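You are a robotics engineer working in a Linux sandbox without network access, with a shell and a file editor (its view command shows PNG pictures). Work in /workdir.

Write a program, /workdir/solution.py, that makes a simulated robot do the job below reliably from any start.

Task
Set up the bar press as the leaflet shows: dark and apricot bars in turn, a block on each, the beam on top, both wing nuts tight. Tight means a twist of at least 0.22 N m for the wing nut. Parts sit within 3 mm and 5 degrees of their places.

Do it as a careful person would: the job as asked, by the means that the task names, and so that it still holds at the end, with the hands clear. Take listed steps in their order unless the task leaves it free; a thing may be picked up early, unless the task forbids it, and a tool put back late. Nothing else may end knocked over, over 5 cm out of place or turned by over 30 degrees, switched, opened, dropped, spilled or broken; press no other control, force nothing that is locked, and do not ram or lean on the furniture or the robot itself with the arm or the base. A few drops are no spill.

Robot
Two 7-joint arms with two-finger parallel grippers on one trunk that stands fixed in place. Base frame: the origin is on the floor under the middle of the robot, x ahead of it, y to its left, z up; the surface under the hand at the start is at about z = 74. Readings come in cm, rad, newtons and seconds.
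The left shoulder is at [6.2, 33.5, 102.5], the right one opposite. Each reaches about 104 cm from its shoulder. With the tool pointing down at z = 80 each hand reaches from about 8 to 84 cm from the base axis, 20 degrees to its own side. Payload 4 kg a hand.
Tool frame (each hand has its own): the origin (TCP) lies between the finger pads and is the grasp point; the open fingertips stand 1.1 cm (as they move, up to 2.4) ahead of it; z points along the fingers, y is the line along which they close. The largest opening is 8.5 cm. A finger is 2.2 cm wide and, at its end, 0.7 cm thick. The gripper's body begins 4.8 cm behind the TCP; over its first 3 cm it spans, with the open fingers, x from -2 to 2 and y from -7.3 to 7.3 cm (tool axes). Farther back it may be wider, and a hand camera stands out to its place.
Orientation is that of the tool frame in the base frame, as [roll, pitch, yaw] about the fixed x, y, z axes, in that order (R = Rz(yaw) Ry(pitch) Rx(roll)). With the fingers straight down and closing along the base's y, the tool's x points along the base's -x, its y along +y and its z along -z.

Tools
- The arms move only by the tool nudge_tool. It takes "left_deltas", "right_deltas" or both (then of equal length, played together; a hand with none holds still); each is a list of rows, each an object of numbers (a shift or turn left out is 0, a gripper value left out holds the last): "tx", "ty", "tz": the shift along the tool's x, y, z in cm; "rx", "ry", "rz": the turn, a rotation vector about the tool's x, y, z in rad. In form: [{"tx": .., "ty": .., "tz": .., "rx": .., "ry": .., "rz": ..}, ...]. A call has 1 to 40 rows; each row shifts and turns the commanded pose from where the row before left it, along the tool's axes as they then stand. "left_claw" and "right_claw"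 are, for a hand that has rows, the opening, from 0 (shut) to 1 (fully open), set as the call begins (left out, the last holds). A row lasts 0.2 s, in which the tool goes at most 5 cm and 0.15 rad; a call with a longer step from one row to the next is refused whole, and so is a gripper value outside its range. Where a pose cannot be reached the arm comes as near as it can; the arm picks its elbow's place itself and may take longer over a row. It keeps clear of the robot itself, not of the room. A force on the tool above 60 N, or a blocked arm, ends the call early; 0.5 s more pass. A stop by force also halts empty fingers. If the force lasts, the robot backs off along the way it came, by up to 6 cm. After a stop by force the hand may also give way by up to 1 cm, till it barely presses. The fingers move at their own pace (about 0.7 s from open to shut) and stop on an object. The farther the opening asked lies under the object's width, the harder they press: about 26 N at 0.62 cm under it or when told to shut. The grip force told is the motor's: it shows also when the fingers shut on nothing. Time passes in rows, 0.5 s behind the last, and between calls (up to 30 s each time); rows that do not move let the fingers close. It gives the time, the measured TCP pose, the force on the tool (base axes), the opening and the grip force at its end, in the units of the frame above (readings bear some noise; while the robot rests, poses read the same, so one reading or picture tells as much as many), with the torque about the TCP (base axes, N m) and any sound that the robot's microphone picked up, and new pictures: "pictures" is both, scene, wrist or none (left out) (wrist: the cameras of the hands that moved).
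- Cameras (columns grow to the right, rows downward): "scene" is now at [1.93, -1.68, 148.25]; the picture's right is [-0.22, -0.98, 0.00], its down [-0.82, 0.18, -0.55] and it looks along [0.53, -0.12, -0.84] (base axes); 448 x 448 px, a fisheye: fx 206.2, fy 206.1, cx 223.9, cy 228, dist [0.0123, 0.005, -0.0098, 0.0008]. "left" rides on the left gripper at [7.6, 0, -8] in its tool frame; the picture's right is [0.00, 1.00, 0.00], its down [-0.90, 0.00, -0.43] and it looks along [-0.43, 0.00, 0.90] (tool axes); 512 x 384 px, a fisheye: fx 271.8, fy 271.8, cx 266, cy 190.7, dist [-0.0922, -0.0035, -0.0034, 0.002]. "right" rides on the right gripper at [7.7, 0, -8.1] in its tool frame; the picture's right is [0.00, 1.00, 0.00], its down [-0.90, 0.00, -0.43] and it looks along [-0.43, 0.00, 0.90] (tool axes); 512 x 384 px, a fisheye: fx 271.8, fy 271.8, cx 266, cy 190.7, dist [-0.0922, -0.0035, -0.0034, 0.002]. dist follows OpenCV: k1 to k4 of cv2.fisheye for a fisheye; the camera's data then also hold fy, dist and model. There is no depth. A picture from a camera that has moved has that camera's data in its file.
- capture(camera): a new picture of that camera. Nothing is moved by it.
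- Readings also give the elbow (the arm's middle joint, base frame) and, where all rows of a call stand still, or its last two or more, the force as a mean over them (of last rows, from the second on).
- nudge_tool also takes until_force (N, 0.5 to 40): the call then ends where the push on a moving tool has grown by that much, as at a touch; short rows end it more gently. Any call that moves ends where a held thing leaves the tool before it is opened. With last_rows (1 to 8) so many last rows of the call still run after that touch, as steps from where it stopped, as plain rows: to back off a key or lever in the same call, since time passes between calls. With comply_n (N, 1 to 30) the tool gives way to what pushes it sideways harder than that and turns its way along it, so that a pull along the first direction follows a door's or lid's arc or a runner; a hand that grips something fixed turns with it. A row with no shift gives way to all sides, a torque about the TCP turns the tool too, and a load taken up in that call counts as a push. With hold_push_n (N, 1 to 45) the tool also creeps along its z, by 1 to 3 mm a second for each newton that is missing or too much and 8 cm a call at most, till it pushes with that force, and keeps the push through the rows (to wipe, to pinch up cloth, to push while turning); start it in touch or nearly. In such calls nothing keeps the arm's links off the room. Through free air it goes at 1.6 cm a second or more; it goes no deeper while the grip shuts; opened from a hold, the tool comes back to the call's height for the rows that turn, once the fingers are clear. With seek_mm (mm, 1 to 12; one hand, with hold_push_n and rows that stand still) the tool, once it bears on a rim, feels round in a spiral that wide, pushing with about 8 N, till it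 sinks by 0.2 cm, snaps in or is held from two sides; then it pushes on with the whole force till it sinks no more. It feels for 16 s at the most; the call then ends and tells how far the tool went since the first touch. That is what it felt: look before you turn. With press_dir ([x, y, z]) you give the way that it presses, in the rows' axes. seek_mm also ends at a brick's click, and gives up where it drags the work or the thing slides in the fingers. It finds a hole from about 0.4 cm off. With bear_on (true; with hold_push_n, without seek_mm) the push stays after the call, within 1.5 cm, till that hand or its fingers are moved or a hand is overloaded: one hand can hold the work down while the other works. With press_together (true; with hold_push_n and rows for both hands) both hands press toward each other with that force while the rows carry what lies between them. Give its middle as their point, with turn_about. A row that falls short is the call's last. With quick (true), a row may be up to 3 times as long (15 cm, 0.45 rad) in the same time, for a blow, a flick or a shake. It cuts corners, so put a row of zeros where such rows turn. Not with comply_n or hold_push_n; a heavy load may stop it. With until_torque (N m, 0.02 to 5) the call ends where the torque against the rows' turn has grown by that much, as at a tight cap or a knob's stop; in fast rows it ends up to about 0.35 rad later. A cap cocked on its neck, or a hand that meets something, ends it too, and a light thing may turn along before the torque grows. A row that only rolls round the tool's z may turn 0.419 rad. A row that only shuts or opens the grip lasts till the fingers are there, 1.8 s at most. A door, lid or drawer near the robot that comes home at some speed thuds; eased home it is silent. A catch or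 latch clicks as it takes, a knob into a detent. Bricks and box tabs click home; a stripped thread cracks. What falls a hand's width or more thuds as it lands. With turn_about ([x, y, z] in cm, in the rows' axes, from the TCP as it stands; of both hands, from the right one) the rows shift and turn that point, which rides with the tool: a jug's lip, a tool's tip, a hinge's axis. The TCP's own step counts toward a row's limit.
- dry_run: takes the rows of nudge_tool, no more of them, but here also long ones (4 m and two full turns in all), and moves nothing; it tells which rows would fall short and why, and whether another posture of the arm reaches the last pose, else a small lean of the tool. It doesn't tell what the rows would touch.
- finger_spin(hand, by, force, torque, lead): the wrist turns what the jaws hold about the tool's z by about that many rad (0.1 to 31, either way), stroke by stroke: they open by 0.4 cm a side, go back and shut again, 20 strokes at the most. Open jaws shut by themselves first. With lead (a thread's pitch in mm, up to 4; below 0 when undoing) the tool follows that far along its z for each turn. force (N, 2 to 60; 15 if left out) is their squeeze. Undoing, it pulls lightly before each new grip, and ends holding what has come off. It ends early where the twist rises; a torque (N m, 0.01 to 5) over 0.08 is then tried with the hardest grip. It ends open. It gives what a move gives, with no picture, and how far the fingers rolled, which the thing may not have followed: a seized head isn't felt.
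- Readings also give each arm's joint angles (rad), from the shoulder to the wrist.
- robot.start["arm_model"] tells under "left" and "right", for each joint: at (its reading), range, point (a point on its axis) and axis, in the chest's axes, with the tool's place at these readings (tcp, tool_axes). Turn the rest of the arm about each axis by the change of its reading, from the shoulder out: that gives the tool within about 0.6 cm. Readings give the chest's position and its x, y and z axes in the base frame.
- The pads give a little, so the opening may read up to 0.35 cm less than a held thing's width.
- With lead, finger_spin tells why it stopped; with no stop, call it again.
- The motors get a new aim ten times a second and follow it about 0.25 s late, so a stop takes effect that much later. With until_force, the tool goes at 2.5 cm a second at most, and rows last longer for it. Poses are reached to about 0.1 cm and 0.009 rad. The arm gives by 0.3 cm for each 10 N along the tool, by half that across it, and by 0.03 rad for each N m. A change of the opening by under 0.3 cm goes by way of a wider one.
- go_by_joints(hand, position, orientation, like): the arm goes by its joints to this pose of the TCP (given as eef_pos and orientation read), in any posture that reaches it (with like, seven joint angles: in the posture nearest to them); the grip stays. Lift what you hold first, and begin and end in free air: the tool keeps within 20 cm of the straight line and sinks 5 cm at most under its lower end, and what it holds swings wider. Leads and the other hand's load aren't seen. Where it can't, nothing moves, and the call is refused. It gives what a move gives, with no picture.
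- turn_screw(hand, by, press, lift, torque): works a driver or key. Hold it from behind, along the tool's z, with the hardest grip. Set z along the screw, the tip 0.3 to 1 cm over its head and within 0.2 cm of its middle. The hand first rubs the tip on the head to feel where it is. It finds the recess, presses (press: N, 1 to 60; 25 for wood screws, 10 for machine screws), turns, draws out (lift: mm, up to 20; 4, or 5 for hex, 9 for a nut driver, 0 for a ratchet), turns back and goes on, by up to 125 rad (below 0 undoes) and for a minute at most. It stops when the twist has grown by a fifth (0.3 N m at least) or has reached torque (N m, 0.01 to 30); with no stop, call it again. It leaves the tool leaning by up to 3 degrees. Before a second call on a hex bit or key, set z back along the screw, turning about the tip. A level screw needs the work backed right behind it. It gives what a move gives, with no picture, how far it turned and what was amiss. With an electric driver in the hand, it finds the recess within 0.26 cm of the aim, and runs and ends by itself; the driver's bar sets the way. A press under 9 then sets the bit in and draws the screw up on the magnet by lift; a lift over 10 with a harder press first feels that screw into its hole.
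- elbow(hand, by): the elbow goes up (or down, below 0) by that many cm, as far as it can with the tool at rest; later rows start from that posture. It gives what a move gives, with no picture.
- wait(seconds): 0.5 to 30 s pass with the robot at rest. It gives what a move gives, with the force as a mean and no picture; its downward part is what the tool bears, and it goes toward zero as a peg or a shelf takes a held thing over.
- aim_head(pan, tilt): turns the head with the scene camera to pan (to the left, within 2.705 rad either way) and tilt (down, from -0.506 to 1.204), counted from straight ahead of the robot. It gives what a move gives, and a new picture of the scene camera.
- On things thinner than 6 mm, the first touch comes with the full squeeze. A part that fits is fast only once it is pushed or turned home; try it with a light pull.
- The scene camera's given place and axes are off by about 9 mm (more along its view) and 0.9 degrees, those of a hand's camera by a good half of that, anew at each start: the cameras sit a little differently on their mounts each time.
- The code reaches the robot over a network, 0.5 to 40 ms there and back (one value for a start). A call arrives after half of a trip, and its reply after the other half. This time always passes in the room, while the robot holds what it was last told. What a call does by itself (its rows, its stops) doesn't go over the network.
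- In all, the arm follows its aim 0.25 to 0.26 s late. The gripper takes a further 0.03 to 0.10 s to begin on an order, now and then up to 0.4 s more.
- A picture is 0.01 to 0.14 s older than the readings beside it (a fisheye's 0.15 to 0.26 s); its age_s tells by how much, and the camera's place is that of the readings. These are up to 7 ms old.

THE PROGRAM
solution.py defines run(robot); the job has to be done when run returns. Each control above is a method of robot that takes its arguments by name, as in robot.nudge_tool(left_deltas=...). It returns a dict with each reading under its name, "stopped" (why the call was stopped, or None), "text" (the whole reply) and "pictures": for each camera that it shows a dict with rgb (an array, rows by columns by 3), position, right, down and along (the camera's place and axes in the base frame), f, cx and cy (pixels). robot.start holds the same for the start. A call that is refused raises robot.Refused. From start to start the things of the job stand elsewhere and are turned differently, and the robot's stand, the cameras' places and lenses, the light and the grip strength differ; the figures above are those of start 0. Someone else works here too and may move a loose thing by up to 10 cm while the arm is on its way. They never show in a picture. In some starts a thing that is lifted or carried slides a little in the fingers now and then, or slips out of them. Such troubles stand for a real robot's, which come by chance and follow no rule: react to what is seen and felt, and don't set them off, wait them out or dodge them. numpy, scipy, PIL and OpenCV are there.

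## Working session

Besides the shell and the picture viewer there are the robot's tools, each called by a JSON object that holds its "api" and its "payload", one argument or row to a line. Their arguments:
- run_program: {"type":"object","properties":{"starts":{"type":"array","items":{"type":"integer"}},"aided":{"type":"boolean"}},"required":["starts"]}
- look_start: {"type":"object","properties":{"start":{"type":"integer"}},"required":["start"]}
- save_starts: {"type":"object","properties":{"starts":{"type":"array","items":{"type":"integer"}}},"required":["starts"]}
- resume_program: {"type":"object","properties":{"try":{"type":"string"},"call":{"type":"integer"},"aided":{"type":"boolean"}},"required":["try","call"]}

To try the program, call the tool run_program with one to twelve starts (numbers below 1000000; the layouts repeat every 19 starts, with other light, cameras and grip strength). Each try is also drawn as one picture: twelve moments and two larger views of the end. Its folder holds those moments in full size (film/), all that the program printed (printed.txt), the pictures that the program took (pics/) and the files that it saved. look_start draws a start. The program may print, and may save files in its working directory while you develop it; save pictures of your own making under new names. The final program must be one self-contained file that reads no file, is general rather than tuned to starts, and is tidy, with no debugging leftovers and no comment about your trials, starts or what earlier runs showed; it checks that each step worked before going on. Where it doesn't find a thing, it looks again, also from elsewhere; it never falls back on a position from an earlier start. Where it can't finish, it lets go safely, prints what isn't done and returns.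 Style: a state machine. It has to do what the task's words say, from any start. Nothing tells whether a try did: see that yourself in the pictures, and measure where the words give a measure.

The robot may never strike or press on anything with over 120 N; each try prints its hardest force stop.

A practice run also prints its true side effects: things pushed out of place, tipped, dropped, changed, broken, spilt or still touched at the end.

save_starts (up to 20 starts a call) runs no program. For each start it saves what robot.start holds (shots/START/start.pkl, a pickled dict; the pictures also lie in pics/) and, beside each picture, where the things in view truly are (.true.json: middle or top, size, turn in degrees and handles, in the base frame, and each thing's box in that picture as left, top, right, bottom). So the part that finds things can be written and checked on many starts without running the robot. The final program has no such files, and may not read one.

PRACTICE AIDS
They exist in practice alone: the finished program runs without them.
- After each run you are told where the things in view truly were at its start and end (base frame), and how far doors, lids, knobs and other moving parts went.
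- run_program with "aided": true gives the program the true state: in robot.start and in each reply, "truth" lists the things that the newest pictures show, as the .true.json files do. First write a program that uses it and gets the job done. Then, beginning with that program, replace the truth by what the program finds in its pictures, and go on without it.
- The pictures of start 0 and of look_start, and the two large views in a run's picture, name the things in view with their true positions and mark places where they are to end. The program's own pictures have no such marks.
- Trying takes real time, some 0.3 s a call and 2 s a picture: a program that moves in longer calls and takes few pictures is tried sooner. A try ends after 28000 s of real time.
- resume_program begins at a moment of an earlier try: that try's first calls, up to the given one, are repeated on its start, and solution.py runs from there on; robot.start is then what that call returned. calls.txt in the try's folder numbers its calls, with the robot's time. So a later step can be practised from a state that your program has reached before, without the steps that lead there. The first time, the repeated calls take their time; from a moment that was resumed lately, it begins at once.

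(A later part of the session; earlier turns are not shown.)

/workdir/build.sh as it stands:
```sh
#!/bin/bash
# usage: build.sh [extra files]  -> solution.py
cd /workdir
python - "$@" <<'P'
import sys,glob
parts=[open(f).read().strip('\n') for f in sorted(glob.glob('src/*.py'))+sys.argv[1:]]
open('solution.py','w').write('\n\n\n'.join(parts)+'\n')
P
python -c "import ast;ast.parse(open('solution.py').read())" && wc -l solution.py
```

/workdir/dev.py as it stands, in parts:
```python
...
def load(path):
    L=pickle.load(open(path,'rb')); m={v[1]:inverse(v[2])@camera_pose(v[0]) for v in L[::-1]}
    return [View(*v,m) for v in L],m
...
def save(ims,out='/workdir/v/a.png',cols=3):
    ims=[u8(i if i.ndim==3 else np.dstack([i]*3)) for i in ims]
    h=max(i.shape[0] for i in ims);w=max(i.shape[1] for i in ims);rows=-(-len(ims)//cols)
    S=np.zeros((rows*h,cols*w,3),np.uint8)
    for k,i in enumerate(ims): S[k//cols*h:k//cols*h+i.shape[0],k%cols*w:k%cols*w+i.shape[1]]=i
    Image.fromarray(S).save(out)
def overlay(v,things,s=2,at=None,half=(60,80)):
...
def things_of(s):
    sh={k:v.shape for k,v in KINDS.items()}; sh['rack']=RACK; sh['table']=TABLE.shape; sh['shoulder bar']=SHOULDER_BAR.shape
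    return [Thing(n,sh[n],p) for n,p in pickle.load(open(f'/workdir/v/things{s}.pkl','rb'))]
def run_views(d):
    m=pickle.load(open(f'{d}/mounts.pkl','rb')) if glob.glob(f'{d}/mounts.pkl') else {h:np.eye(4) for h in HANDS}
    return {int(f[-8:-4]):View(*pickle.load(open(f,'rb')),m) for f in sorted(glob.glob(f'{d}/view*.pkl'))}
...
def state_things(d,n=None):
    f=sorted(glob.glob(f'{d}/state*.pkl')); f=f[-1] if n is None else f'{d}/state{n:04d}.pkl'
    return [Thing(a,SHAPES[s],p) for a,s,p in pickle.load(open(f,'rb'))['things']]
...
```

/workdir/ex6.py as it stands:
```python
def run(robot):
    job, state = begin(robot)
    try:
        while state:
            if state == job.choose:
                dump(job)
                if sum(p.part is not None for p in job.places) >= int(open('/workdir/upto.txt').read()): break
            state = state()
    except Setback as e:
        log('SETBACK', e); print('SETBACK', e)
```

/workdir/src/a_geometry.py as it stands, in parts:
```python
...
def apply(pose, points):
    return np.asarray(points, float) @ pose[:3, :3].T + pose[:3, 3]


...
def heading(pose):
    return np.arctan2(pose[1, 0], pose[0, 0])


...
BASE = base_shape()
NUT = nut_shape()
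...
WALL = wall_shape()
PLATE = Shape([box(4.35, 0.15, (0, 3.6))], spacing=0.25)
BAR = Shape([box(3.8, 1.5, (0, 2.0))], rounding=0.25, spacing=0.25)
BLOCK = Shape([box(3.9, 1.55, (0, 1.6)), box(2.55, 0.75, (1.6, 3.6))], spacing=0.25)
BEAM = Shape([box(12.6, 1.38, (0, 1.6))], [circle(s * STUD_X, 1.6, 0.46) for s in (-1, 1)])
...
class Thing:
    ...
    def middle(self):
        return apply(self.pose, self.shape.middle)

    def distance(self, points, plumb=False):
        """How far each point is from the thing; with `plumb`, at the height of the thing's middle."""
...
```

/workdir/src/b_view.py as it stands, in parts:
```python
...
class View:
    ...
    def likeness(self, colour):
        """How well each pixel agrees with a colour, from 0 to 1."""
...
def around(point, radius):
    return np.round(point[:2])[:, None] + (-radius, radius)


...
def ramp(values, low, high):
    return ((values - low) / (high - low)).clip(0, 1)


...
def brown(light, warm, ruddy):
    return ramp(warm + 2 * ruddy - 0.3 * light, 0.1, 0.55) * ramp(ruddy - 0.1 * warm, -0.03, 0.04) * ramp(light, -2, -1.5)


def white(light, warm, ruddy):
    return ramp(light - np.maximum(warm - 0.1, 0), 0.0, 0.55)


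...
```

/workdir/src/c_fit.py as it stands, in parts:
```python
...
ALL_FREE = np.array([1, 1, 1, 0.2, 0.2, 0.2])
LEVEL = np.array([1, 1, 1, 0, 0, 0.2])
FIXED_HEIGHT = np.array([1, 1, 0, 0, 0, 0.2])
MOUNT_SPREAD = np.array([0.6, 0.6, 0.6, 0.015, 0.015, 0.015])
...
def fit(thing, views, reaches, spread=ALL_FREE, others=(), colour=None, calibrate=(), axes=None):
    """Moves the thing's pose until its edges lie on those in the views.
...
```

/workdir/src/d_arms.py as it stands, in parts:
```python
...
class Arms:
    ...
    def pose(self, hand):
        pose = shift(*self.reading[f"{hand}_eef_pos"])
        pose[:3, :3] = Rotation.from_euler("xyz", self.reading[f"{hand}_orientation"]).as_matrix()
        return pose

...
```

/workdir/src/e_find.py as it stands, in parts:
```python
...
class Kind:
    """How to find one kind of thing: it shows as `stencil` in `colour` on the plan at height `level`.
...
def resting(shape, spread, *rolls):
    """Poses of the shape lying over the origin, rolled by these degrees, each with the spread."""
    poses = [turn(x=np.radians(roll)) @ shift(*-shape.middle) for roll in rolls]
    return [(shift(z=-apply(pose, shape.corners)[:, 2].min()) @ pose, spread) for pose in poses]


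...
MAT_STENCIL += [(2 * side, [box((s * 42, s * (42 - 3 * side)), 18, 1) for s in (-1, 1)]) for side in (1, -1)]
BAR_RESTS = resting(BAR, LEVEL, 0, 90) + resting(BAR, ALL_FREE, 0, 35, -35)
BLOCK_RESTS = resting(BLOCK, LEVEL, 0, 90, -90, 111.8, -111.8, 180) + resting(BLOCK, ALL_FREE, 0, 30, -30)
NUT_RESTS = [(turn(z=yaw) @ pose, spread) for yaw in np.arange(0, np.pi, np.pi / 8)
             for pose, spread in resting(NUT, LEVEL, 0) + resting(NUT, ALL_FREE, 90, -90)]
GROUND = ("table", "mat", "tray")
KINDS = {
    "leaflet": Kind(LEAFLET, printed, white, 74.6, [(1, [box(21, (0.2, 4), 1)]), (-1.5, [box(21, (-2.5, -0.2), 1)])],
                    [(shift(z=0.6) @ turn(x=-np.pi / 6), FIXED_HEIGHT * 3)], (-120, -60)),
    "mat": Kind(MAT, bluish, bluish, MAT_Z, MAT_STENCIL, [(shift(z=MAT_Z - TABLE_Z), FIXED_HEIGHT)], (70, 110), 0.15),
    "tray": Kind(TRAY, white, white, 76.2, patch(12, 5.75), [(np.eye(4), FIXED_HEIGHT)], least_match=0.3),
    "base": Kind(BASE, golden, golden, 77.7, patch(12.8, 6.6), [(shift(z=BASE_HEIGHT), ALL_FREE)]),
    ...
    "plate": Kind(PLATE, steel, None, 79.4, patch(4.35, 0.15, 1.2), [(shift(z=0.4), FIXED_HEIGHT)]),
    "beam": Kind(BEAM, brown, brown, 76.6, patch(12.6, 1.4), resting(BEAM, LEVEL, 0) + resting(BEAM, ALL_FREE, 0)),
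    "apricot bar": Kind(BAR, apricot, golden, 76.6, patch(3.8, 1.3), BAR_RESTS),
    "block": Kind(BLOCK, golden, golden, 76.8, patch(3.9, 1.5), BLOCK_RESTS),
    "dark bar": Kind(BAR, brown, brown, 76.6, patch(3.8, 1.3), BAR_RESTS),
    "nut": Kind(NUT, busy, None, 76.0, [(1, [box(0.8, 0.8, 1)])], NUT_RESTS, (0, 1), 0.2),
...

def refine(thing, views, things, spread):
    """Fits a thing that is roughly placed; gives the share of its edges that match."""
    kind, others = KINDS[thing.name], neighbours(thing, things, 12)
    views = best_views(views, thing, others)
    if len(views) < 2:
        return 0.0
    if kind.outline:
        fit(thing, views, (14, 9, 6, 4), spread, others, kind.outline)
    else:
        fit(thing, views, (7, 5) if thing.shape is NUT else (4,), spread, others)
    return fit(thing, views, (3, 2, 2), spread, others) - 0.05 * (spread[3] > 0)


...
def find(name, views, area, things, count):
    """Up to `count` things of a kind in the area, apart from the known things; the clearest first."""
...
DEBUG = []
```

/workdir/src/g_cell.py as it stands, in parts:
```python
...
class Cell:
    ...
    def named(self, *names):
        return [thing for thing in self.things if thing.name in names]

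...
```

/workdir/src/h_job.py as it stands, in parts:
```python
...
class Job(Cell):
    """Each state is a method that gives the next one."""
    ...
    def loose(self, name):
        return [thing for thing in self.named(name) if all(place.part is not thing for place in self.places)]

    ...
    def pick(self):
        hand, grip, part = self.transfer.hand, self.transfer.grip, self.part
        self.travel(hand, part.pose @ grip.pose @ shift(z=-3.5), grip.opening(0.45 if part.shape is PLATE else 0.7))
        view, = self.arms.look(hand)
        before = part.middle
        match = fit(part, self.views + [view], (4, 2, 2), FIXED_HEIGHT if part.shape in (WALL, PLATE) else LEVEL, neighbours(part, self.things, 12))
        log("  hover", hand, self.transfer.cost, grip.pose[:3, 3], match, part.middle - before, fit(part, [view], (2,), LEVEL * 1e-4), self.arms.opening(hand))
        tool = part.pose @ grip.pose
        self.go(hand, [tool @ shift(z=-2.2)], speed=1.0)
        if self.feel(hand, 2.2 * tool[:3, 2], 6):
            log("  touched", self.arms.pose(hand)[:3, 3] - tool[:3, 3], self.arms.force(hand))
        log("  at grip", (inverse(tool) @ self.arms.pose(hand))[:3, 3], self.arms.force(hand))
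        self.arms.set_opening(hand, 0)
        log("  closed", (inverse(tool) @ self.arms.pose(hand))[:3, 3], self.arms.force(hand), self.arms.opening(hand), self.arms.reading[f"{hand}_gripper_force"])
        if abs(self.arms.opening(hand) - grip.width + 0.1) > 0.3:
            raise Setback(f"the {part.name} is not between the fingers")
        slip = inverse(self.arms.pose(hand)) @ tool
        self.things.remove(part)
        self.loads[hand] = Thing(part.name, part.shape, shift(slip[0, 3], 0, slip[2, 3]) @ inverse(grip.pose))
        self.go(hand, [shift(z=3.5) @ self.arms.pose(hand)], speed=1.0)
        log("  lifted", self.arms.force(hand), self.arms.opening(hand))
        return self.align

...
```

```bash
cd /workdir; python - <<'E'
import re
p='src/a_geometry.py'; s=open(p).read()
s=s.replace("rounding=0.25, spacing=0.25","rounding=0.45, spacing=0.25")
open(p,'w').write(s)
p='src/b_view.py'; s=open(p).read()
s=s.replace('''def white(light''','''def dark(light, warm, ruddy):
    return np.maximum(brown(light, warm, ruddy), ramp(-light, 0.35, 0.9))


def white(light''')
open(p,'w').write(s)
p='src/e_find.py'; s=open(p).read()
s=s.replace("resting(BAR, LEVEL, 0, 90)","resting(BAR, FIXED_HEIGHT, 0, 90)").replace("resting(BLOCK, LEVEL,","resting(BLOCK, FIXED_HEIGHT,").replace("resting(BEAM, LEVEL, 0)","resting(BEAM, FIXED_HEIGHT, 0)").replace("resting(NUT, LEVEL, 0)","resting(NUT, FIXED_HEIGHT, 0)")
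s=s.replace('Kind(BAR, brown, brown,','Kind(BAR, brown, dark,')
s=s.replace('''def refine(thing''','''def is_supported(thing, things):
    """Whether the thing touches others all round its middle, and so can rest as it is."""
    points = apply(thing.pose, thing.shape.wire)
    gaps = np.min([other.distance(points) for other in things if other is not thing], axis=0)
    feet = np.float32(points[gaps < 0.3, :2])
    return len(feet) > 2 and gaps.min() > -0.5 and cv2.pointPolygonTest(cv2.convexHull(feet), thing.middle[:2].tolist(), True) > -0.2


def refine(thing''')
s=s.replace('''    return fit(thing, views, (3, 2, 2), spread, others) - 0.05 * (spread[3] > 0)''','''    match = fit(thing, views, (3, 2, 2), spread, others)
    return match - (0.05 if is_supported(thing, things) else 0.15) * (spread[3] > 0 and thing.shape is not BASE)''')
open(p,'w').write(s)
E
cat > /tmp/a.py <<'E'
exec(open('/workdir/dev.py').read())
V=run_views('runs/025_start3'); T=state_things('runs/025_start3')
vs=[V[k] for k in (220,223)]
b=min(T,key=lambda b:np.linalg.norm(b.middle-(56,-21,77))); T.remove(b)
f=find('dark bar',vs,around(b.middle,9),T,1); print(DEBUG, f[0].middle, f[0].pose[2,2])
for t in T:
    if t.name=='mat': print(t.pose)
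save([overlay(v,[],2) for v in vs]+[cv2.resize(v.likeness(dark),None,fx=2,fy=2)*255 for v in vs],cols=2)
E
OMP_NUM_THREADS=1 python /tmp/a.py; (OMP_NUM_THREADS=1 python t3.py 0 2 3 4 5 6 7 8 9 > /tmp/o1 2>&1 & OMP_NUM_THREADS=1 python t3.py 10 11 12 13 14 15 16 17 18 >/tmp/o2 2>&1; wait); cat /tmp/o1 /tmp/o2
```

```text
[('dark bar', array([ 57.12, -22.38]), 0.8, array([0.74, 0.55, 0.85, 0.58, 0.58]))] [ 57.12 -22.48  76.85] 0.9923767590901491
[[-0.   -1.    0.   47.14]
 [ 1.   -0.    0.    6.14]
 [ 0.    0.    1.   75.4 ]
 [ 0.    0.    0.    1.  ]]
0 68 31 slots [88, 88] [('m', 53, -4, 0), ('b', 45, -4, 0), ('n', 52, -16, 0), ('n', 38, -1, 0)] []
2 67 31 slots [90, 90] [('m', 52, 11, 0), ('b', 42, 13, 0), ('n', 53, -25, 0), ('n', 43, -16, 0)] []
3 68 31 slots [90, 90] [('m', 47, 6, 0), ('b', 39, 6, 0), ('n', 30, -14, 0), ('n', 31, 0, 0)] []
4 65 31 slots [90, 90] [('m', 52, -4, 0), ('b', 44, -4, 0), ('n', 51, -43, 0), ('n', 38, -27, 0)] []
5 66 31 slots [88, 88] [('m', 38, 2, 0), ('b', 25, 6, 0), ('n', 25, -14, 0), ('n', 38, -32, 0)] [('dark bar', [45.8, -42.3, 75.6], 35, [0.0, 0.02, -0.12], 30)]
6 66 31 slots [89, 89] [('m', 42, 3, 0), ('b', 33, 5, 0), ('n', 31, -27, 0), ('n', 25, -15, 0)] []
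7 70 31 slots [91, 91] [('m', 52, 12, 0), ('b', 36, 20, 0), ('n', 42, -3, 0), ('n', 58, -32, 0)] []
8 56 31 slots [90, 90] [('m', 37, 6, 0), ('b', 20, 11, 0), ('n', 54, -3, 0), ('n', 36, -39, 0)] []
9 41 31 slots [90, 90] [('m', 52, 1, 0), ('b', 44, 1, 0), ('n', 55, -26, 0), ('n', 36, 0, 0)] [('dark bar', [64.3, -27.5, 76.8], 0, [-0.01, 0.01, 0.06], 6)]
10 61 29 slots [91, 91] [('m', 42, 6, 0), ('b', 30, 6, 0), ('n', 29, -20, 0), ('n', 38, -39, 97)] [('plate', [34.0, 27.7, 77.6], 0, [3.34, 0.04, 0.0], 0)]
11 69 31 slots [90, 90] [('m', 58, 1, 0), ('b', 51, 4, 0), ('n', 42, 1, 0), ('n', 44, 7, 0)] []
12 61 31 slots [90, 90] [('m', 42, 1, 0), ('b', 33, 5, 0), ('n', 27, -12, 0), ('n', 58, -44, 93)] []
13 71 31 slots [90, 90] [('m', 52, 1, 0), ('b', 44, 1, 0), ('n', 39, -26, 0), ('n', 36, 3, 0)] []
14 66 31 slots [90, 90] [('m', 47, -9, 0), ('b', 36, -7, 0), ('n', 30, -43, 0), ('n', 33, -36, 0)] [('apricot bar', [54.2, -53.2, 75.0], 0, [0.09, -0.12, 0.0], 7)]
15 67 31 slots [90, 90] [('m', 42, -4, 0), ('b', 34, -4, 0), ('n', 29, -5, 0), ('n', 34, -28, 0)] []
16 69 31 slots [90, 90] [('m', 42, 6, 0), ('b', 34, 7, 0), ('n', 25, -1, 0), ('n', 39, -31, 0)] []
17 56 31 slots [90, 91] [('m', 42, 2, 0), ('b', 29, 1, 0), ('n', 39, -25, 0), ('n', 27, -27, 0)] []
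18 44 31 slots [90, 90] [('m', 52, -4, 0), ('b', 44, -4, 0), ('n', 53, -28, 0), ('n', 37, 12, 0)] []
```

```bash
cd /workdir; python - <<'E'
import re
p='src/c_fit.py'; s=open(p).read()
s=s.replace("LEVEL = np.array([1, 1, 1, 0, 0, 0.2])\n","PROPPED = ALL_FREE.copy()\n")
open(p,'w').write(s)
p='src/e_find.py'; s=open(p).read()
s=s.replace("resting(BAR, ALL_FREE,","resting(BAR, PROPPED,").replace("resting(BLOCK, ALL_FREE,","resting(BLOCK, PROPPED,").replace("resting(BEAM, ALL_FREE,","resting(BEAM, PROPPED,")
a=s.index('def is_supported'); b=s.index('def refine(')
s=s[:a]+'''def is_propped(thing, things):
    """Whether there is a step under the thing on which it could lean."""
    points = apply(thing.pose, thing.shape.wire)
    points[:, 2] = points[:, 2].min() + 0.6
    return any(other.distance(points).min() < 0 for other in things if other is not thing)


'''+s[b:]
s=s.replace('''    return match - (0.05 if is_supported(thing, things) else 0.15) * (spread[3] > 0 and thing.shape is not BASE)''','''    return match - 0.05 * (spread[3] > 0) - 0.25 * (spread is PROPPED and not is_propped(thing, things))''')
open(p,'w').write(s)
p='src/h_job.py'; s=open(p).read()
s=s.replace("FIXED_HEIGHT if part.shape in (WALL, PLATE) else LEVEL,","FIXED_HEIGHT,").replace("LEVEL * 1e-4","FIXED_HEIGHT * 1e-4")
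open(p,'w').write(s)
E
cat > t6.py <<'E'
exec(open('/workdir/dev.py').read())
import sys
def log(*a): pass
def job_for(s):
    class R: start=pickle.load(open(f'shots/{s}/start.pkl','rb'))
    job=Job(R); job.things=things_of(s); job.base,=job.named('base'); return job
if __name__=='__main__':
  for s in map(int,sys.argv[1:]):
    job=job_for(s); out=[]; t0=time.time()
    for place in job.places:
        job.place=place; parts=job.loose(place.name)
        plans=[p for p in map(job.plan_fitting,parts) if p]
        if plans:
            p=min(plans,key=lambda p:p.cost); part=p.thing; out.append(f'{p.hand[0]}{p.cost:.1f}')
        elif parts: part=parts[0]; out.append(f'[NONE {place.name} {part.middle[:2].round()} {np.degrees(np.arccos(part.pose[2,2].clip(-1,1))):.0f}]')
        else: out.append('missing'); part=Thing(place.name,KINDS[place.name].shape,np.eye(4)); job.things.append(part)
        part.pose=job.base.pose@place.seat; place.part=part
    print(s,round(time.time()-t0),job.base.pose[:2,3].round(),round(np.degrees(heading(job.base.pose))),' '.join(out),flush=True)
E
(OMP_NUM_THREADS=1 python t3.py 0 2 3 4 5 6 7 8 9 > /tmp/o1 2>&1 & OMP_NUM_THREADS=1 python t3.py 10 11 12 13 14 15 16 17 18 >/tmp/o2 2>&1; wait); cat /tmp/o1 /tmp/o2 | grep -v '\[\]$'
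```

```text
5 41 31 slots [88, 88] [('m', 38, 2, 0), ('b', 25, 6, 0), ('n', 25, -14, 0), ('n', 38, -32, 0)] [('dark bar', [45.8, -42.3, 75.6], 35, [0.0, 0.02, -0.12], 30)]
10 34 29 slots [91, 91] [('m', 42, 6, 0), ('b', 30, 6, 0), ('n', 29, -20, 0), ('n', 38, -39, 97)] [('plate', [34.0, 27.7, 77.6], 0, [3.34, 0.04, 0.0], 0)]
```

```bash
cd /workdir; (OMP_NUM_THREADS=1 python t6.py 0 2 3 4 5 6 7 8 9 > /tmp/o1 2>&1 & OMP_NUM_THREADS=1 python t6.py 10 11 12 13 14 15 16 17 18 >/tmp/o2 2>&1; wait); cat /tmp/o1 /tmp/o2
```

```text
0 3 [62. -5.] 0 l0.0 l0.4 l0.0 r0.0 l0.0 r0.5 l0.5 r0.0 r0.0 l0.0 r0.5 r0.2 l0.3 r0.3 [NONE block [ 56. -51.] 90] r2.2 l0.0 r1.2
2 4 [57. 11.] 90 l0.0 l0.0 l0.0 l0.0 l0.0 l0.6 l0.7 r0.5 r0.0 l1.1 r0.5 l0.0 l0.0 l0.0 l0.0 r0.0 r0.0 l0.0
3 3 [52.  6.] 90 l0.0 l0.0 r0.0 l0.0 l0.1 r0.5 r0.5 r0.0 r0.0 r0.6 [NONE apricot bar [ 69. -28.] 90] l0.0 l0.0 l0.0 r0.3 r0.0 l0.0 l0.1
4 4 [60.  3.] 2 l0.0 l0.0 r0.0 l0.0 l0.0 l0.5 r0.5 r0.2 r0.0 r0.0 [NONE apricot bar [ 65. -48.] 0] r0.4 r0.0 r0.0 r0.2 l0.0 r0.0 l0.9
5 4 [40.  3.] 89 l0.0 l0.0 r0.0 r0.0 r0.0 r0.5 r0.5 l0.0 r0.0 r1.1 l0.0 l0.0 l0.0 l0.0 r0.9 r0.1 l0.0 r0.5
6 4 [46.  3.] 89 l0.0 l0.0 r0.0 r0.0 r0.0 r0.5 r0.5 l0.0 r0.0 r0.0 l0.0 l0.0 r0.0 l0.0 r0.7 r0.0 l0.0 l0.0
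7 5 [59.  6.] 178 l0.0 l0.0 l0.0 l0.0 l0.0 l0.6 l0.7 l0.0 r0.1 r1.3 r0.5 l0.0 l0.0 r0.0 l0.0 r0.0 l0.8 [NONE nut [ 58. -32.] 0]
8 3 [42.  6.] 90 l0.0 l0.0 r0.0 r0.0 r0.0 r0.5 r0.5 l0.0 l0.0 r0.0 [NONE apricot bar [ 53. -40.] 90] l0.0 l0.0 l0.0 l0.2 [NONE beam [20. 11.] 0] l0.0 r0.7
9 4 [57.  1.] 90 l0.0 l0.0 l0.0 r0.0 l0.0 r0.5 l0.5 r0.0 r0.0 r0.4 r0.0 r0.0 r0.0 r0.4 [NONE block [76. -8.] 112] l0.0 r0.0 l0.0
10 2 [47.  6.] 91 l0.0 l0.0 r0.0 r0.0 r0.1 l0.6 missing l0.9 r0.0 [NONE dark bar [ 64. -16.] 90] r0.5 l0.0 l0.0 l0.0 r0.2 r0.0 l0.0 [NONE nut [ 38. -39.] 97]
11 4 [63.  0.] 89 l0.0 l0.3 l0.0 l0.0 l0.0 l0.5 l0.5 l0.0 r0.5 l2.0 r0.8 l0.0 r0.0 r0.2 r0.4 l0.0 r0.0 l0.0
12 4 [51.  6.] 6 l0.0 l0.0 r0.0 r0.0 r0.0 r0.5 r0.5 l0.0 l0.0 [NONE dark bar [ 50. -43.] 0] r0.0 l0.0 l0.0 r0.0 r0.3 r2.2 l0.0 [NONE nut [ 58. -44.] 93]
13 3 [57.  1.] 90 l0.0 l0.0 l0.0 r0.0 l0.0 l0.5 r0.5 r0.0 r0.0 r0.0 r0.4 r0.0 l0.0 r0.0 r0.3 l0.0 l0.0 l0.1
14 5 [52. -9.] 90 l0.0 l0.0 l0.0 l0.0 l0.0 r0.5 r0.5 l0.0 r0.0 r0.1 [NONE apricot bar [ 54. -53.] 0] l0.0 r0.0 r0.3 [NONE block [ 43. -57.] 112] l0.0 r0.7 r0.8
15 4 [47. -4.] 90 l0.0 l0.0 r0.0 r0.0 r0.0 r0.5 r0.5 r0.2 r0.0 l0.5 r0.4 l0.0 l0.0 r0.3 l1.1 l0.5 l0.0 l0.0
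16 4 [47.  6.] 90 l0.0 l0.0 r0.0 r0.0 r0.0 r0.5 l0.6 l0.0 l0.0 r0.0 r0.7 l0.0 l0.0 l0.0 l0.0 r0.0 l0.2 r0.5
17 5 [47.  2.] 90 l0.0 l0.0 r0.0 r0.0 r0.0 r0.5 r0.5 r0.0 r0.0 r0.7 l0.0 l0.0 l0.0 r0.0 r0.4 r0.1 l0.0 l0.0
18 4 [57. -4.] 90 l0.0 l0.0 r0.0 l0.0 l0.0 l0.5 r0.5 r0.0 r0.1 r0.6 r0.3 r0.0 l0.0 r0.0 r0.2 l0.0 r0.0 r0.0
```

```bash
cd /workdir; echo 16 > upto.txt; ./build.sh devrun.py ex6.py
```

```text
1311 solution.py
```

{"api": "run_program", "payload": {
  "starts": [16,13,6],
  "aided": true
}}

```text
start 16: the program crashed; ended at 30 s after 17 calls; force stops 0; side effects: none; picture: runs/026_start16/film.png
truly, at the start (base frame, cm): press base middle [46.8, 6.0, 80.7], turned -90.0 degrees; side wall middle [51.4, 31.0, 78.1], turned -90.0 degrees; side wall middle [56.2, 31.0, 78.1], turned -90.0 degrees; cross plate middle [31.0, 28.5, 77.6], turned -90.0 degrees; cross plate middle [34.4, 28.5, 77.6], turned -90.0 degrees; cross plate middle [37.8, 28.5, 77.6], turned -90.0 degrees; cross plate middle [41.2, 28.5, 77.6], turned -90.0 degrees; cross plate middle [44.6, 28.5, 77.6], turned -90.0 degrees; dark bar middle [59.9, 12.2, 76.4], turned 131.0 degrees; press block middle [40.8, -12.5, 77.2], turned -90.0 degrees; apricot bar middle [58.3, 2.3, 76.4], turned 177.0 degrees; press block middle [40.8, -18.5, 77.2], turned -90.0 degrees; dark bar middle [64.3, -24.3, 75.0], turned 33.0 degrees; press block middle [40.8, -24.5, 77.2], turned -90.0 degrees; apricot bar middle [34.0, -39.7, 75.0], turned 85.0 degrees; press block middle [26.5, -13.3, 77.2], turned -15.0 degrees
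truly, at the end (base frame, cm): press base middle [46.8, 6.0, 80.7], turned -90.0 degrees; side wall middle [51.4, 31.0, 78.1], turned -90.0 degrees; side wall middle [56.2, 31.0, 78.1], turned -90.0 degrees; cross plate middle [31.0, 28.5, 77.6], turned -90.0 degrees; cross plate middle [34.4, 28.5, 77.6], turned -90.0 degrees; cross plate middle [37.8, 28.5, 77.6], turned -90.0 degrees; cross plate middle [41.2, 28.5, 77.6], turned -90.0 degrees; cross plate middle [44.6, 28.5, 77.6], turned -90.0 degrees; dark bar middle [59.9, 12.2, 76.4], turned 131.0 degrees; press block middle [40.8, -12.5, 77.2], turned -90.0 degrees; apricot bar middle [58.3, 2.3, 76.4], turned 177.0 degrees; press block middle [40.8, -18.5, 77.2], turned -90.0 degrees; dark bar middle [64.3, -24.3, 75.0], turned 33.0 degrees; press block middle [40.8, -24.5, 77.2], turned -90.0 degrees; apricot bar middle [34.0, -39.7, 75.0], turned 85.0 degrees; press block middle [26.5, -13.3, 77.2], turned -15.0 degrees
Traceback (most recent call last):
  File "solution.py", line 1309, in run
    state = state()
  File "solution.py", line 1055, in survey
    self.base, = self.named("base")
    ^^^^^^^^^^
ValueError: not enough values to unpack (expected 1, got 0)

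start 13: the program ran to its end; ended at 580 s after 347 calls; force stops 0; side effects: none; picture: runs/026_start13/film.png
truly, at the start (base frame, cm): press base middle [56.8, 1.0, 80.7], turned -90.0 degrees; side wall middle [61.4, 26.0, 78.1], turned -90.0 degrees; side wall middle [66.2, 26.0, 78.1], turned -90.0 degrees; cross plate middle [41.0, 23.5, 77.6], turned -90.0 degrees; cross plate middle [44.4, 23.5, 77.6], turned -90.0 degrees; cross plate middle [47.8, 23.5, 77.6], turned -90.0 degrees; cross plate middle [51.2, 23.5, 77.6], turned -90.0 degrees; cross plate middle [54.6, 23.5, 77.6], turned -90.0 degrees; dark bar middle [74.8, -28.6, 75.0], turned 68.0 degrees; press block middle [51.8, -23.4, 77.2], turned -141.0 degrees; apricot bar middle [62.7, -26.1, 76.8], turned -113.0 degrees; press block middle [40.6, -17.4, 77.2], turned 163.0 degrees; dark bar middle [50.9, -33.5, 76.4], turned -113.0 degrees; press block middle [40.2, -32.7, 77.2], turned 77.0 degrees; apricot bar middle [67.3, -43.2, 75.9], turned -160.0 degrees; press block middle [54.1, -43.7, 75.8], turned -99.0 degrees
truly, at the end (base frame, cm): press base middle [56.8, 1.0, 80.7], turned -90.0 degrees; side wall middle [61.3, 1.0, 79.0], turned -90.0 degrees; side wall middle [52.3, 1.0, 79.0], turned 90.0 degrees; cross plate middle [56.7, 8.2, 79.6], turned -180.0 degrees; cross plate middle [56.8, 4.6, 79.6], turned -180.0 degrees; cross plate middle [56.9, -6.2, 79.6], turned 0.0 degrees; cross plate middle [56.8, 1.0, 79.6], turned 0.0 degrees; cross plate middle [56.7, -2.6, 79.6], turned 0.0 degrees; dark bar middle [56.8, -0.8, 78.8], turned 92.0 degrees; press block middle [56.7, 6.3, 81.6], turned -90.0 degrees; apricot bar middle [56.8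, 2.7, 78.8], turned -90.0 degrees; press block middle [40.6, -17.4, 77.2], turned 163.0 degrees; press block middle [40.2, -32.7, 77.2], turned 77.0 degrees; apricot bar middle [56.8, -4.3, 78.8], turned -90.0 degrees; press block middle [54.1, -43.7, 75.8], turned -99.0 degrees; press beam middle [43.8, 1.0, 76.2], turned -90.0 degrees
SETBACK the block is not where it was

start 6: the program ran to its end; ended at 237 s after 135 calls; force stops 0; side effects: none; picture: runs/026_start6/film.png
truly, at the start (base frame, cm): press base middle [46.1, 2.6, 80.7], turned -91.0 degrees; side wall middle [51.1, 27.5, 78.1], turned -91.0 degrees; side wall middle [55.9, 27.5, 78.1], turned -91.0 degrees; cross plate middle [30.6, 25.3, 77.6], turned -91.0 degrees; cross plate middle [34.0, 25.3, 77.6], turned -91.0 degrees; cross plate middle [37.4, 25.2, 77.6], turned -91.0 degrees; cross plate middle [40.8, 25.2, 77.6], turned -91.0 degrees; cross plate middle [44.2, 25.1, 77.6], turned -91.0 degrees; dark bar middle [30.3, -31.3, 76.4], turned 105.0 degrees; press block middle [49.0, -45.0, 75.8], turned 54.0 degrees; apricot bar middle [58.2, -6.0, 76.4], turned 79.0 degrees; press block middle [31.5, -42.6, 75.8], turned -89.0 degrees; dark bar middle [54.2, -26.0, 76.8], turned 143.0 degrees; press block middle [41.2, -25.7, 77.2], turned 43.0 degrees; apricot bar middle [64.1, -31.9, 75.0], turned 64.0 degrees; press block middle [38.1, -16.4, 77.2], turned 127.0 degrees
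truly, at the end (base frame, cm): press base middle [46.2, 2.6, 80.7], turned -91.0 degrees; side wall middle [41.6, 2.7, 79.0], turned 89.0 degrees; side wall middle [50.7, 2.5, 79.5], turned -91.0 degrees; cross plate middle [30.6, 25.3, 77.6], turned -91.0 degrees; cross plate middle [34.0, 25.3, 77.6], turned -91.0 degrees; cross plate middle [37.4, 25.2, 77.6], turned -91.0 degrees; cross plate middle [40.8, 25.2, 77.6], turned -91.0 degrees; cross plate middle [44.2, 25.1, 77.6], turned -91.0 degrees; dark bar middle [30.3, -31.3, 76.4], turned 105.0 degrees; press block middle [49.0, -45.0, 75.8], turned 54.0 degrees; apricot bar middle [58.2, -6.0, 76.4], turned 79.0 degrees; press block middle [31.5, -42.6, 75.8], turned -89.0 degrees; dark bar middle [54.2, -26.0, 76.8], turned 143.0 degrees; press block middle [41.2, -25.7, 77.2], turned 43.0 degrees; apricot bar middle [64.1, -31.9, 75.0], turned 64.0 degrees; press block middle [38.1, -16.4, 77.2], turned 127.0 degrees
SETBACK blocked
```

```bash
cd /workdir; cat runs/026_start6/log.txt | cut -c1-170; echo; tail -n +75 runs/026_start13/log.txt | cut -c1-170
```

```text
[78s #37] calibrated 0.972 [46.14  2.61 77.75] 1.557
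[78s #37] wall [[51.1, 27.5, 78.1], [55.9, 27.5, 78.1]]
[78s #37] plate [[37.4, 25.2, 77.6], [40.9, 25.2, 77.6], [34.0, 25.3, 77.6], [44.2, 25.2, 77.6], [30.7, 25.3, 77.6]]
[78s #37] beam [[32.9, 4.7, 76.2]]
[78s #37] apricot bar [[58.2, -6.0, 76.4], [64.2, -31.9, 75.0]]
[78s #37] block [[41.2, -25.7, 77.2], [38.1, -16.4, 77.2], [49.0, -45.0, 75.8], [31.5, -42.6, 75.8]]
[78s #37] dark bar [[54.2, -26.0, 76.8], [30.3, -31.3, 76.4]]
[78s #37] nut [[30.6, -26.7, 76.5], [25.2, -15.1, 76.5]]
[115s #43] inspect wall left [(0.85, array([0.54]))]
[115s #43]   matches [np.float64(0.6267409470752089), np.float64(0.6267409470752089)]
[115s #43]   moved by [ 0.   -0.07  0.  ] tilt 0.0
[123s #46]   hover left 0.002 [-0.    0.    5.12] 0.821 [-0.01 -0.02  0.  ] 0.878 2.38
[126s #48]   at grip [ 0.06  0.   -0.01] [-0.2  0.3  0.3]
[127s #49]   closed [ 0.02  0.   -0.03] [-0.8  0.7  0.4] 1.0 30.8
[129s #50]   lifted [-0.1 -0.1 -1. ] 1.0
[138s #53]   load 0.65 [ 0.01  0.33 -0.01] [ 0.   -0.    1.25]
[138s #53]   base 0.877 [0.19 0.39 0.  ] -0.686
[143s #58]   settled (0, 0) [-2.76  0.18 17.51] [ 1. 52. -1.] [ 0.41 -0.49  0.1 ] [-0.03 -0.03 -0.01] False
[145s #59]   entered [-2.45 -0.01  9.31] [ 1. 52. -1.] [-0.3 -0.  -0.9] [0.02 0.01 0.01] False
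[147s #60]   slid [1.64 0.2  9.51] [ 0. 54. -2.] [-1.59 -0.42 -1.9 ] [-0.01  0.03 -0.04] True
[148s #61]   level [1.67 0.27 6.05] [ 2.  1. -1.] [-1.69 -0.52 -1.2 ] [-0.02  0.05  0.01] False
[150s #62]   seated [ 1.73 -0.22  0.55] [ 4. -2. -1.] [-1.09 -0.42 -0.1 ] [0.02 0.1  0.04] True
[151s #63]   outward [ 1.73 -0.03  0.55] [ 2. -2.  1.] [-0.7  -0.21 -0.1 ] [-0.01  0.07 -0.03] True
[161s #71] inspect wall left [(0.79, array([0.64]))]
[161s #71]   matches [np.float64(0.6320224719101124), np.float64(0.6348314606741573)]
[161s #71]   moved by [-0.04 -0.06  0.  ] tilt 0.0
[169s #74]   hover left 0.002 [-0.    0.    5.12] 0.812 [ 0.01 -0.02  0.  ] 0.864 2.34
[172s #76]   at grip [ 0.07 -0.09  0.02] [-0.5  0.3 -0.2]
[173s #77]   closed [ 0.07 -0.09  0.01] [ 0.8 -0.2  0.7] 0.99 30.8
[175s #78]   lifted [-0.6 -0.9 -0.1] 0.99
[180s #81]   load 0.301 [0.02 0.14 0.  ] [-0.    0.05  3.38]
[180s #81]   base 0.5 [-0.07 -0.43 -0.  ] -1.578
[180s #81]   wall 0.783 [-0.21 -0.14 -0.  ] 5.622
[186s #86]   settled (0, 0) [-3.24 -1.03 21.89] [-4. 58.  1.] [ 2.45  3.12 21.9 ] [ 0.1  -0.05  0.02] False
[187s #87]   entered [-2.97  0.92 21.78] [-1. 56.  2.] [0.49 0.41 0.6 ] [-0.01  0.01 -0.01] True
[193s #93]   settled (0, 0.06) [-3.16  0.27 21.87] [ 0. 54.  0.] [ 5.99  6.87 32.41] [ 0.25 -0.03 -0.04] False
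[194s #94]   entered [-3.47  1.07 21.88] [ 0. 54.  0.] [1.29 0.92 1.5 ] [-0.01 -0.02  0.03] True
[201s #100]   settled (0, -0.06) [-3.83 -1.8  21.99] [-7. 58.  1.] [ 3.71  5.63 30.6 ] [ 0.24 -0.07  0.03] False
[202s #101]   entered [-3.05 -0.27 21.98] [ 1. 56.  1.] [ 0.11 -0.6  -0.2 ] [-0.08  0.04  0.  ] True
[204s #104]   load 0.394 [0.03 0.06 0.  ] [0.   0.07 3.59]
[204s #104]   base 0.568 [-0.06 -0.18 -0.  ] 0.788
[204s #104]   wall 0.788 [-0.12  0.15  0.  ] 4.304
[210s #109]   settled (0, 0.12) [-2.89  0.44 21.67] [-3. 52. -1.] [ 6.93  4.48 31.6 ] [ 0.12  0.01 -0.07] False
[211s #110]   entered [-2.9   0.64 21.87] [-3. 54. -2.] [0.69 0.41 2.4 ] [ 0.03  0.04 -0.04] True
[217s #116]   settled (0, -0.12) [-3.17 -1.66 21.59] [-3. 58. -2.] [ 4.81  5.75 29.81] [ 0.19 -0.09 -0.05] False
[218s #117]   entered [-2.98 -0.46 21.88] [-1. 56. -0.] [0.4 0.  2. ] [0.01 0.   0.01] True
[225s #123]   settled (0, 0.18) [-3.55 -0.08 21.7 ] [-13.  59.  -2.] [ 3.54  3.63 27.8 ] [ 0.04 -0.12 -0.  ] False
[226s #124]   entered [-3.39 -0.38 21.79] [-13.  58.  -1.] [ 1.   -0.28  0.1 ] [-0.04 -0.03 -0.01] True
[228s #127]   load 0.271 [ 0.02 -0.35 -0.  ] [0.   0.05 2.02]
[228s #127]   base 0.568 [-0.07 -0.04 -0.  ] 0.772
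[228s #127]   wall 0.793 [-0.46  0.07  0.  ] 3.922
[235s #133]   settled (0, -0.18) [-3.33 -3.04 21.88] [-6. 57. -1.] [ 4.85  3.64 31.4 ] [ 0.2  -0.12 -0.06] False
[236s #134]   entered [-3.13 -3.29 21.68] [-5. 57. -1.] [ 0.61 -0.99  0.6 ] [0.02 0.   0.01] True
[237s #135] SETBACK blocked

[302s #155]   load 0.776 [-0.    0.15 -0.  ] [ 0.   -0.01  1.73]
[302s #155]   base 0.823 [ 0.03 -0.19 -0.  ] 0.904
[302s #155]   wall 0.724 [ 0.17 -0.6  -0.  ] -1.662
[302s #155]   wall 0.865 [ 0.45  0.86 -0.  ] 0.99
[308s #161]   settled (0, 0) [ 0.08  0.02 37.12] [ 2. -1. -2.] [-0.1  0.8 -0.4] [-0.02  0.01 -0.01] False
[310s #162]   entered [ 0.17  0.24 29.52] [ 2. -1. -2.] [ 0.2 -0.5 -0.7] [-0.04 -0.04 -0.01] False
[314s #163]   seated [-0.23  0.11  0.83] [-0.  1. -4.] [ 0.9  -2.41  4.09] [ 0.09  0.02 -0.07] False
[330s #172] inspect plate right [(0.58, array([0.92]))]
[330s #172]   matches [np.float64(0.9166666666666666), np.float64(0.9222222222222223)]
[330s #172]   moved by [-0.03  0.1   0.  ] tilt 0.0
[333s #175]   hover right 0.464 [-2.3  -0.    4.36] 0.782 [-0.02 -0.01  0.  ] 0.477 1.23
[336s #177]   at grip [ 0.09 -0.06  0.1 ] [ 0.5  0.1 -0.3]
[337s #178]   closed [ 0.08 -0.02 -0.04] [1.3 0.6 1. ] 0.28 31.7
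[339s #179]   lifted [0.5 0.4 0.4] 0.28
[345s #182]   load 0.676 [-0.04 -0.24 -0.  ] [ 0.   -0.07 -3.91]
[345s #182]   base 0.753 [ 0.08 -0.38 -0.  ] 1.115
[345s #182]   wall 0.708 [0.52 0.32 0.  ] -0.281
[345s #182]   wall 0.902 [0.07 0.   0.  ] 0.855
[350s #187]   settled (0, 0) [-0.47 -0.02 37.27] [2. 2. 0.] [-0.1  0.  -0.7] [0.02 0.01 0.01] False
[352s #188]   entered [ 0.42  1.   29.62] [0. 1. 2.] [ 1.5  0.2 -0.3] [-0.02 -0.04  0.07] False
[356s #189]   seated [ 0.26 -0.05  0.67] [2. 2. 2.] [-0.1  0.  -0.2] [0.02 0.01 0.07] True
[372s #198] inspect plate left [(0.56, array([0.93]))]
[372s #198]   matches [np.float64(0.9329268292682927), np.float64(0.9329268292682927)]
[372s #198]   moved by [-0.13  0.14  0.  ] tilt 0.0
[376s #201]   hover left 0.464 [-2.3   0.    4.36] 0.921 [ 0.   -0.03  0.  ] 0.833 1.19
[379s #203]   at grip [-0.05  0.15  0.15] [-0.2 -0.5 -0.3]
[380s #204]   closed [-0.04  0.15  0.14] [0.3 1.1 0.3] 0.26 31.5
[382s #205]   lifted [-0.8 -0.9 -1.1] 0.26
[388s #208]   load 0.895 [-0.01  0.29 -0.  ] [-0.   -0.02  1.13]
[388s #208]   base 0.769 [-0.07  0.05  0.  ] -0.612
[388s #208]   wall 0.694 [-0.05 -0.38 -0.  ] -1.392
[388s #208]   wall 0.805 [ 0.29  0.8  -0.  ] -0.892
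[393s #213]   settled (0, 0) [ 0.14  0.03 37.57] [-1.  0. -1.] [-0.2  0.7 -0.5] [0.01 0.01 0.04] False
[395s #214]   entered [-0.17 -0.11 29.49] [-0.  0. -1.] [ 0.5 -0.3 -0.1] [-0.02 -0.03  0.02] False
[399s #215]   seated [-0.02 -0.17  0.74] [ 2.  1. -1.] [-0.2  1.2  2. ] [0.09 0.03 0.04] True
[413s #224] inspect dark bar right [(0.61, array([0.8 , 0.47, 0.48, 0.39, 0.49]))]
[413s #224]   matches [np.float64(0.47666666666666657), np.float64(0.48)]
[413s #224]   moved by [-0.05  0.01  0.04] tilt 1.965
[417s #227]   hover right 0.073 [-0.    0.    3.49] 0.786 [-0.02  0.01  0.  ] 0.768 4.43
[420s #229]   at grip [-0.06  0.18 -0.11] [ 0.5  0.3 -0.1]
[421s #230]   closed [-0.07  0.17 -0.11] [ 0.2  0.5 -0.7] 3.01 37.1
[423s #231]   lifted [ 0.4  0.  -0.1] 3.01
[428s #234]   load 0.671 [-0.04 -0.27 -0.02] [-0.   -0.17 -1.09]
[428s #234]   base 0.85 [0.11 0.19 0.  ] 1.984
[428s #234]   wall 0.745 [-0.05  0.17  0.  ] -4.288
[428s #234]   wall 0.911 [-0.5   0.41 -0.  ] -0.609
[434s #239]   settled (0, 0) [ 0.32 -0.32 37.18] [ 0. -0. -2.] [-0.8 -0.4 -0.1] [-0.01  0.   -0.03] False
[435s #240]   entered [ 1.12 -0.81 30.08] [ 0. -0. -2.] [ 0.7 -0.4 -0.1] [-0.02 -0.02  0.01] False
[436s #241]   seated [ 0.92 -1.1  26.08] [ 0. -0. -2.] [ 0.5  0.2 -0.6] [ 0.02 -0.   -0.01] False
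[445s #249] inspect apricot bar right [(0.59, array([0.75, 0.5 , 0.45, 0.49, 0.42]))]
[445s #249]   matches [np.float64(0.43666666666666665), np.float64(0.47666666666666657)]
[445s #249]   moved by [0.02 0.02 0.15] tilt 3.79
[449s #252]   hover right 0.136 [-0.    0.    3.49] 0.793 [ 0.   -0.03  0.  ] 0.759 4.43
[452s #254]   at grip [0.05 0.2  0.03] [ 0.6 -0.5  0. ]
[453s #255]   closed [ 0.12  0.14 -0.01] [-0.8 -1.2  0.5] 3.0 36.7
[455s #256]   lifted [ 0.  -0.3 -0.2] 3.0
[460s #259]   load 0.551 [ 0.07 -0.67  0.04] [-0.    0.2  -2.32]
[460s #259]   base 0.873 [-0.11  0.26  0.  ] -1.596
[460s #259]   wall 0.737 [ 0.07 -0.13 -0.  ] -3.46
[460s #259]   wall 0.897 [-0.54  0.5  -0.  ] 0.278
[465s #264]   settled (0, 0) [ 0.75 -0.   37.58] [-0. -3. -2.] [ 0.   0.5 -1.2] [-0.02 -0.01  0.02] False
[467s #265]   entered [ 0.25  0.21 29.68] [-0. -3. -2.] [ 0.1  0.5 -0.6] [-0.02  0.   -0.01] False
[468s #266]   seated [ 0.55  0.82 27.38] [-0. -3. -2.] [-0.7  0.  -0.9] [0.01 0.03 0.  ] False
[477s #274] inspect dark bar right [(0.31, array([0.81, 0.31, 0.28, 0.54, 0.27]))]
[477s #274]   matches [np.float64(0.535820895522388), np.float64(0.535820895522388)]
[477s #274]   moved by [-0.05  0.01  0.03] tilt 0.5
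[481s #277]   hover right 0.021 [-0.    0.    3.49] 0.829 [-0.02  0.01  0.  ] 0.821 4.45
[484s #279]   at grip [-0.02 -0.07  0.01] [-0.2  0.2 -0.8]
[485s #280]   closed [-0.05 -0.08 -0.08] [0.4 0.  0.2] 3.0 36.0
[487s #281]   lifted [-0.9  0.8 -0.2] 3.0
[492s #284]   load 0.588 [-0.04 -0.03  0.  ] [ 0.   -0.14  0.42]
[492s #284]   base 0.989 [-0.06 -0.06 -0.  ] -2.789
[492s #284]   wall 0.839 [ 0.33 -0.01 -0.  ] -4.107
[492s #284]   wall 0.854 [-0.49  0.51 -0.  ] 0.944
[493s #285]   settled (0, 0) [ 0.03 -0.17 37.73] [-3.  1.  3.] [ 0.5 -0.4 -0.7] [0.01 0.04 0.  ] False
[495s #286]   entered [-0.87  0.18 29.33] [-2.  1.  3.] [ 1.1  0.7 -0.6] [ 0.   -0.02  0.03] False
[496s #287]   seated [-0.17 -0.35 27.23] [-3.  1.  3.] [ 0.6  0.1 -1.2] [ 0.01 -0.04  0.02] False
[506s #295] inspect apricot bar right [(0.59, array([0.49, 0.58, 0.71, 0.6 , 0.68]))]
[506s #295]   matches [np.float64(0.7153846153846153), np.float64(0.7192307692307692)]
[506s #295]   moved by [-0.07  0.02 -0.06] tilt 12.903
[510s #298]   hover right 0.454 [-0.    0.    3.49] 0.763 [0.01 0.04 0.  ] 0.732 4.41
[513s #300]   at grip [-0.2  -0.07 -0.07] [ 0.3 -0.1  0.3]
[514s #301]   closed [-0.2  -0.09 -0.13] [-0.7 -0.8 -0.3] 2.99 37.4
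[516s #302]   lifted [ 1.2  0.3 -1.9] 2.99
[522s #305]   load 0.782 [-0.04 -0.26 -0.02] [-0.   -0.06 -1.67]
[522s #305]   base 0.961 [0.04 0.28 0.  ] 1.607
[522s #305]   wall 0.816 [ 0.18 -0.01 -0.  ] -2.14
[522s #305]   wall 0.845 [-0.68  0.48 -0.  ] 1.184
[527s #309]   settled (0, 0) [-0.   -0.14 37.69] [-1. -1. -0.] [ 0.4 -0.1 -0.9] [ 0.01  0.   -0.02] False
[528s #310]   entered [-0.01 -0.22 29.79] [-1. -1. -0.] [-0.3 -0.1 -0.2] [ 0.01 -0.02 -0.02] False
[529s #311]   seated [ 0.29 -0.42 26.99] [-1. -1. -0.] [ 0.4 -0.6  0.2] [ 0.03 -0.01 -0.02] False
[538s #319] inspect block right [(0.95, array([0.83, 0.27, 0.28, 0.22, 0.31, 0.28, 0.56, 0.16, 0.19]))]
[538s #319]   matches [np.float64(0.5725212464589234), np.float64(0.5696883852691218)]
[538s #319]   moved by [ 0.   -0.05  0.04] tilt 0.424
[543s #322]   hover right 0.019 [-0.    0.    4.57] 0.798 [-0.02  0.02  0.  ] 0.673 2.92
[546s #324]   at grip [-0.04  0.02  0.19] [-0.1  0.6  0. ]
[547s #325]   closed [-0.04  0.03  0.19] [-0.3 -0.3 -0.6] 1.6 36.8
[549s #326]   lifted [-0.1 -0.7  0. ] 1.6
[553s #329]   load 0.586 [-0.1  -0.35 -0.05] [-0.   -0.23 -2.15]
[553s #329]   base 0.929 [ 0.14 -0.2  -0.  ] -0.127
[553s #329]   wall 0.865 [ 0.11 -0.13 -0.  ] -1.038
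[553s #329]   wall 0.797 [-0.47  0.62 -0.  ] 0.282
[561s #336]   settled (0, 0) [-0.23 -0.2  17.85] [-1.  8. -0.] [-0.7  0.7 -1.2] [ 0.    0.02 -0.02] False
[562s #337]   entered [-0.53  0.91 10.15] [-1.  8. -0.] [ 0.3 -0.3 -0.7] [ 0.02 -0.04  0.02] False
[565s #338]   seated [-0.63  0.13  0.95] [-1.  8. -0.] [-0.2  0.7  0.4] [-0.02  0.02  0.04] True
[580s #347] inspect block left [(0.95, array([ 0.65,  0.18,  0.21,  0.19,  0.22,  0.21,  0.44,  0.31, -0.04]))]
[580s #347]   matches [np.float64(0.44504249291784703), np.float64(0.44787535410764867)]
[580s #347] SETBACK the block is not where it was
```

```bash
cd /workdir; for d in runs/026_*; do echo $d; ls -l --time-style=full-iso $d | awk '{print $7,$9}' | sort | cut -c1-8,19- | awk 'NR<=3 || /state|film|printed/' | tr '\n' ';'; echo; done; head -50 runs/026_start13/calls.txt | cut -c1-150; nproc
```

```text
runs/026_start13
 ;00:00:00 calls.txt;00:00:00 film.png;21:35:21 state0037.pkl;21:36:19 state0064.pkl;21:36:58 state0090.pkl;21:37:37 state0112.pkl;21:38:21 state0138.pkl;21:39:10 state0165.pkl;21:40:06 state0191.pkl;21:41:12 state0217.pkl;21:42:02 state0243.pkl;21:42:45 state0268.pkl;21:43:25 state0289.pkl;21:44:04 state0313.pkl;21:44:58 state0340.pkl;21:45:16 printed.txt;21:45:42 film;
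runs/026_start16
 ;00:00:00 calls.txt;00:00:00 film.png;21:33:50 printed.txt;21:33:58 film;
runs/026_start6
 ;00:00:00 calls.txt;00:00:00 film.png;21:35:22 state0037.pkl;21:36:21 state0065.pkl;21:38:01 printed.txt;21:38:16 film;
1 7.7 s go_by_joints
2 17.6 s go_by_joints
3 18.6 s wait
4 18.7 s capture
5 18.7 s capture
6 21.3 s nudge_tool
7 22.3 s wait
8 22.4 s capture
9 22.4 s capture
10 25.0 s nudge_tool
11 26.0 s wait
12 26.1 s capture
13 26.1 s capture
14 28.7 s nudge_tool
15 29.7 s wait
16 29.8 s capture
17 29.8 s capture
18 40.2 s nudge_tool
19 45.6 s nudge_tool
20 46.6 s wait
21 46.6 s capture
22 51.3 s nudge_tool
23 52.4 s wait
24 52.4 s capture
25 56.9 s nudge_tool
26 57.9 s wait
27 57.9 s capture
28 61.6 s nudge_tool
29 66.0 s nudge_tool
30 67.0 s wait
31 67.0 s capture
32 71.7 s nudge_tool
33 72.7 s wait
34 72.8 s capture
35 77.2 s nudge_tool
36 78.2 s wait
37 78.3 s capture
38 112.0 s nudge_tool
39 113.1 s wait
40 113.1 s capture
41 115.7 s nudge_tool
42 116.7 s wait
43 116.8 s capture
44 124.2 s nudge_tool
45 125.2 s wait
46 125.3 s capture
47 126.3 s nudge_tool
48 128.1 s nudge_tool
49 129.2 s nudge_tool
50 131.2 s nudge_tool
2
```

```bash
cd /workdir; cat > /tmp/a.py <<'E'
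exec(open('/workdir/dev.py').read())
V=run_views('runs/026_start6'); print(list(V))
save([V[k].rgb for k in (46,53,74,81,104,127)],cols=3)
E
OMP_NUM_THREADS=1 python /tmp/a.py
```

```text
[4, 5, 8, 9, 12, 13, 16, 17, 21, 24, 27, 31, 34, 37, 40, 43, 46, 53, 68, 71, 74, 81, 104, 127]
```

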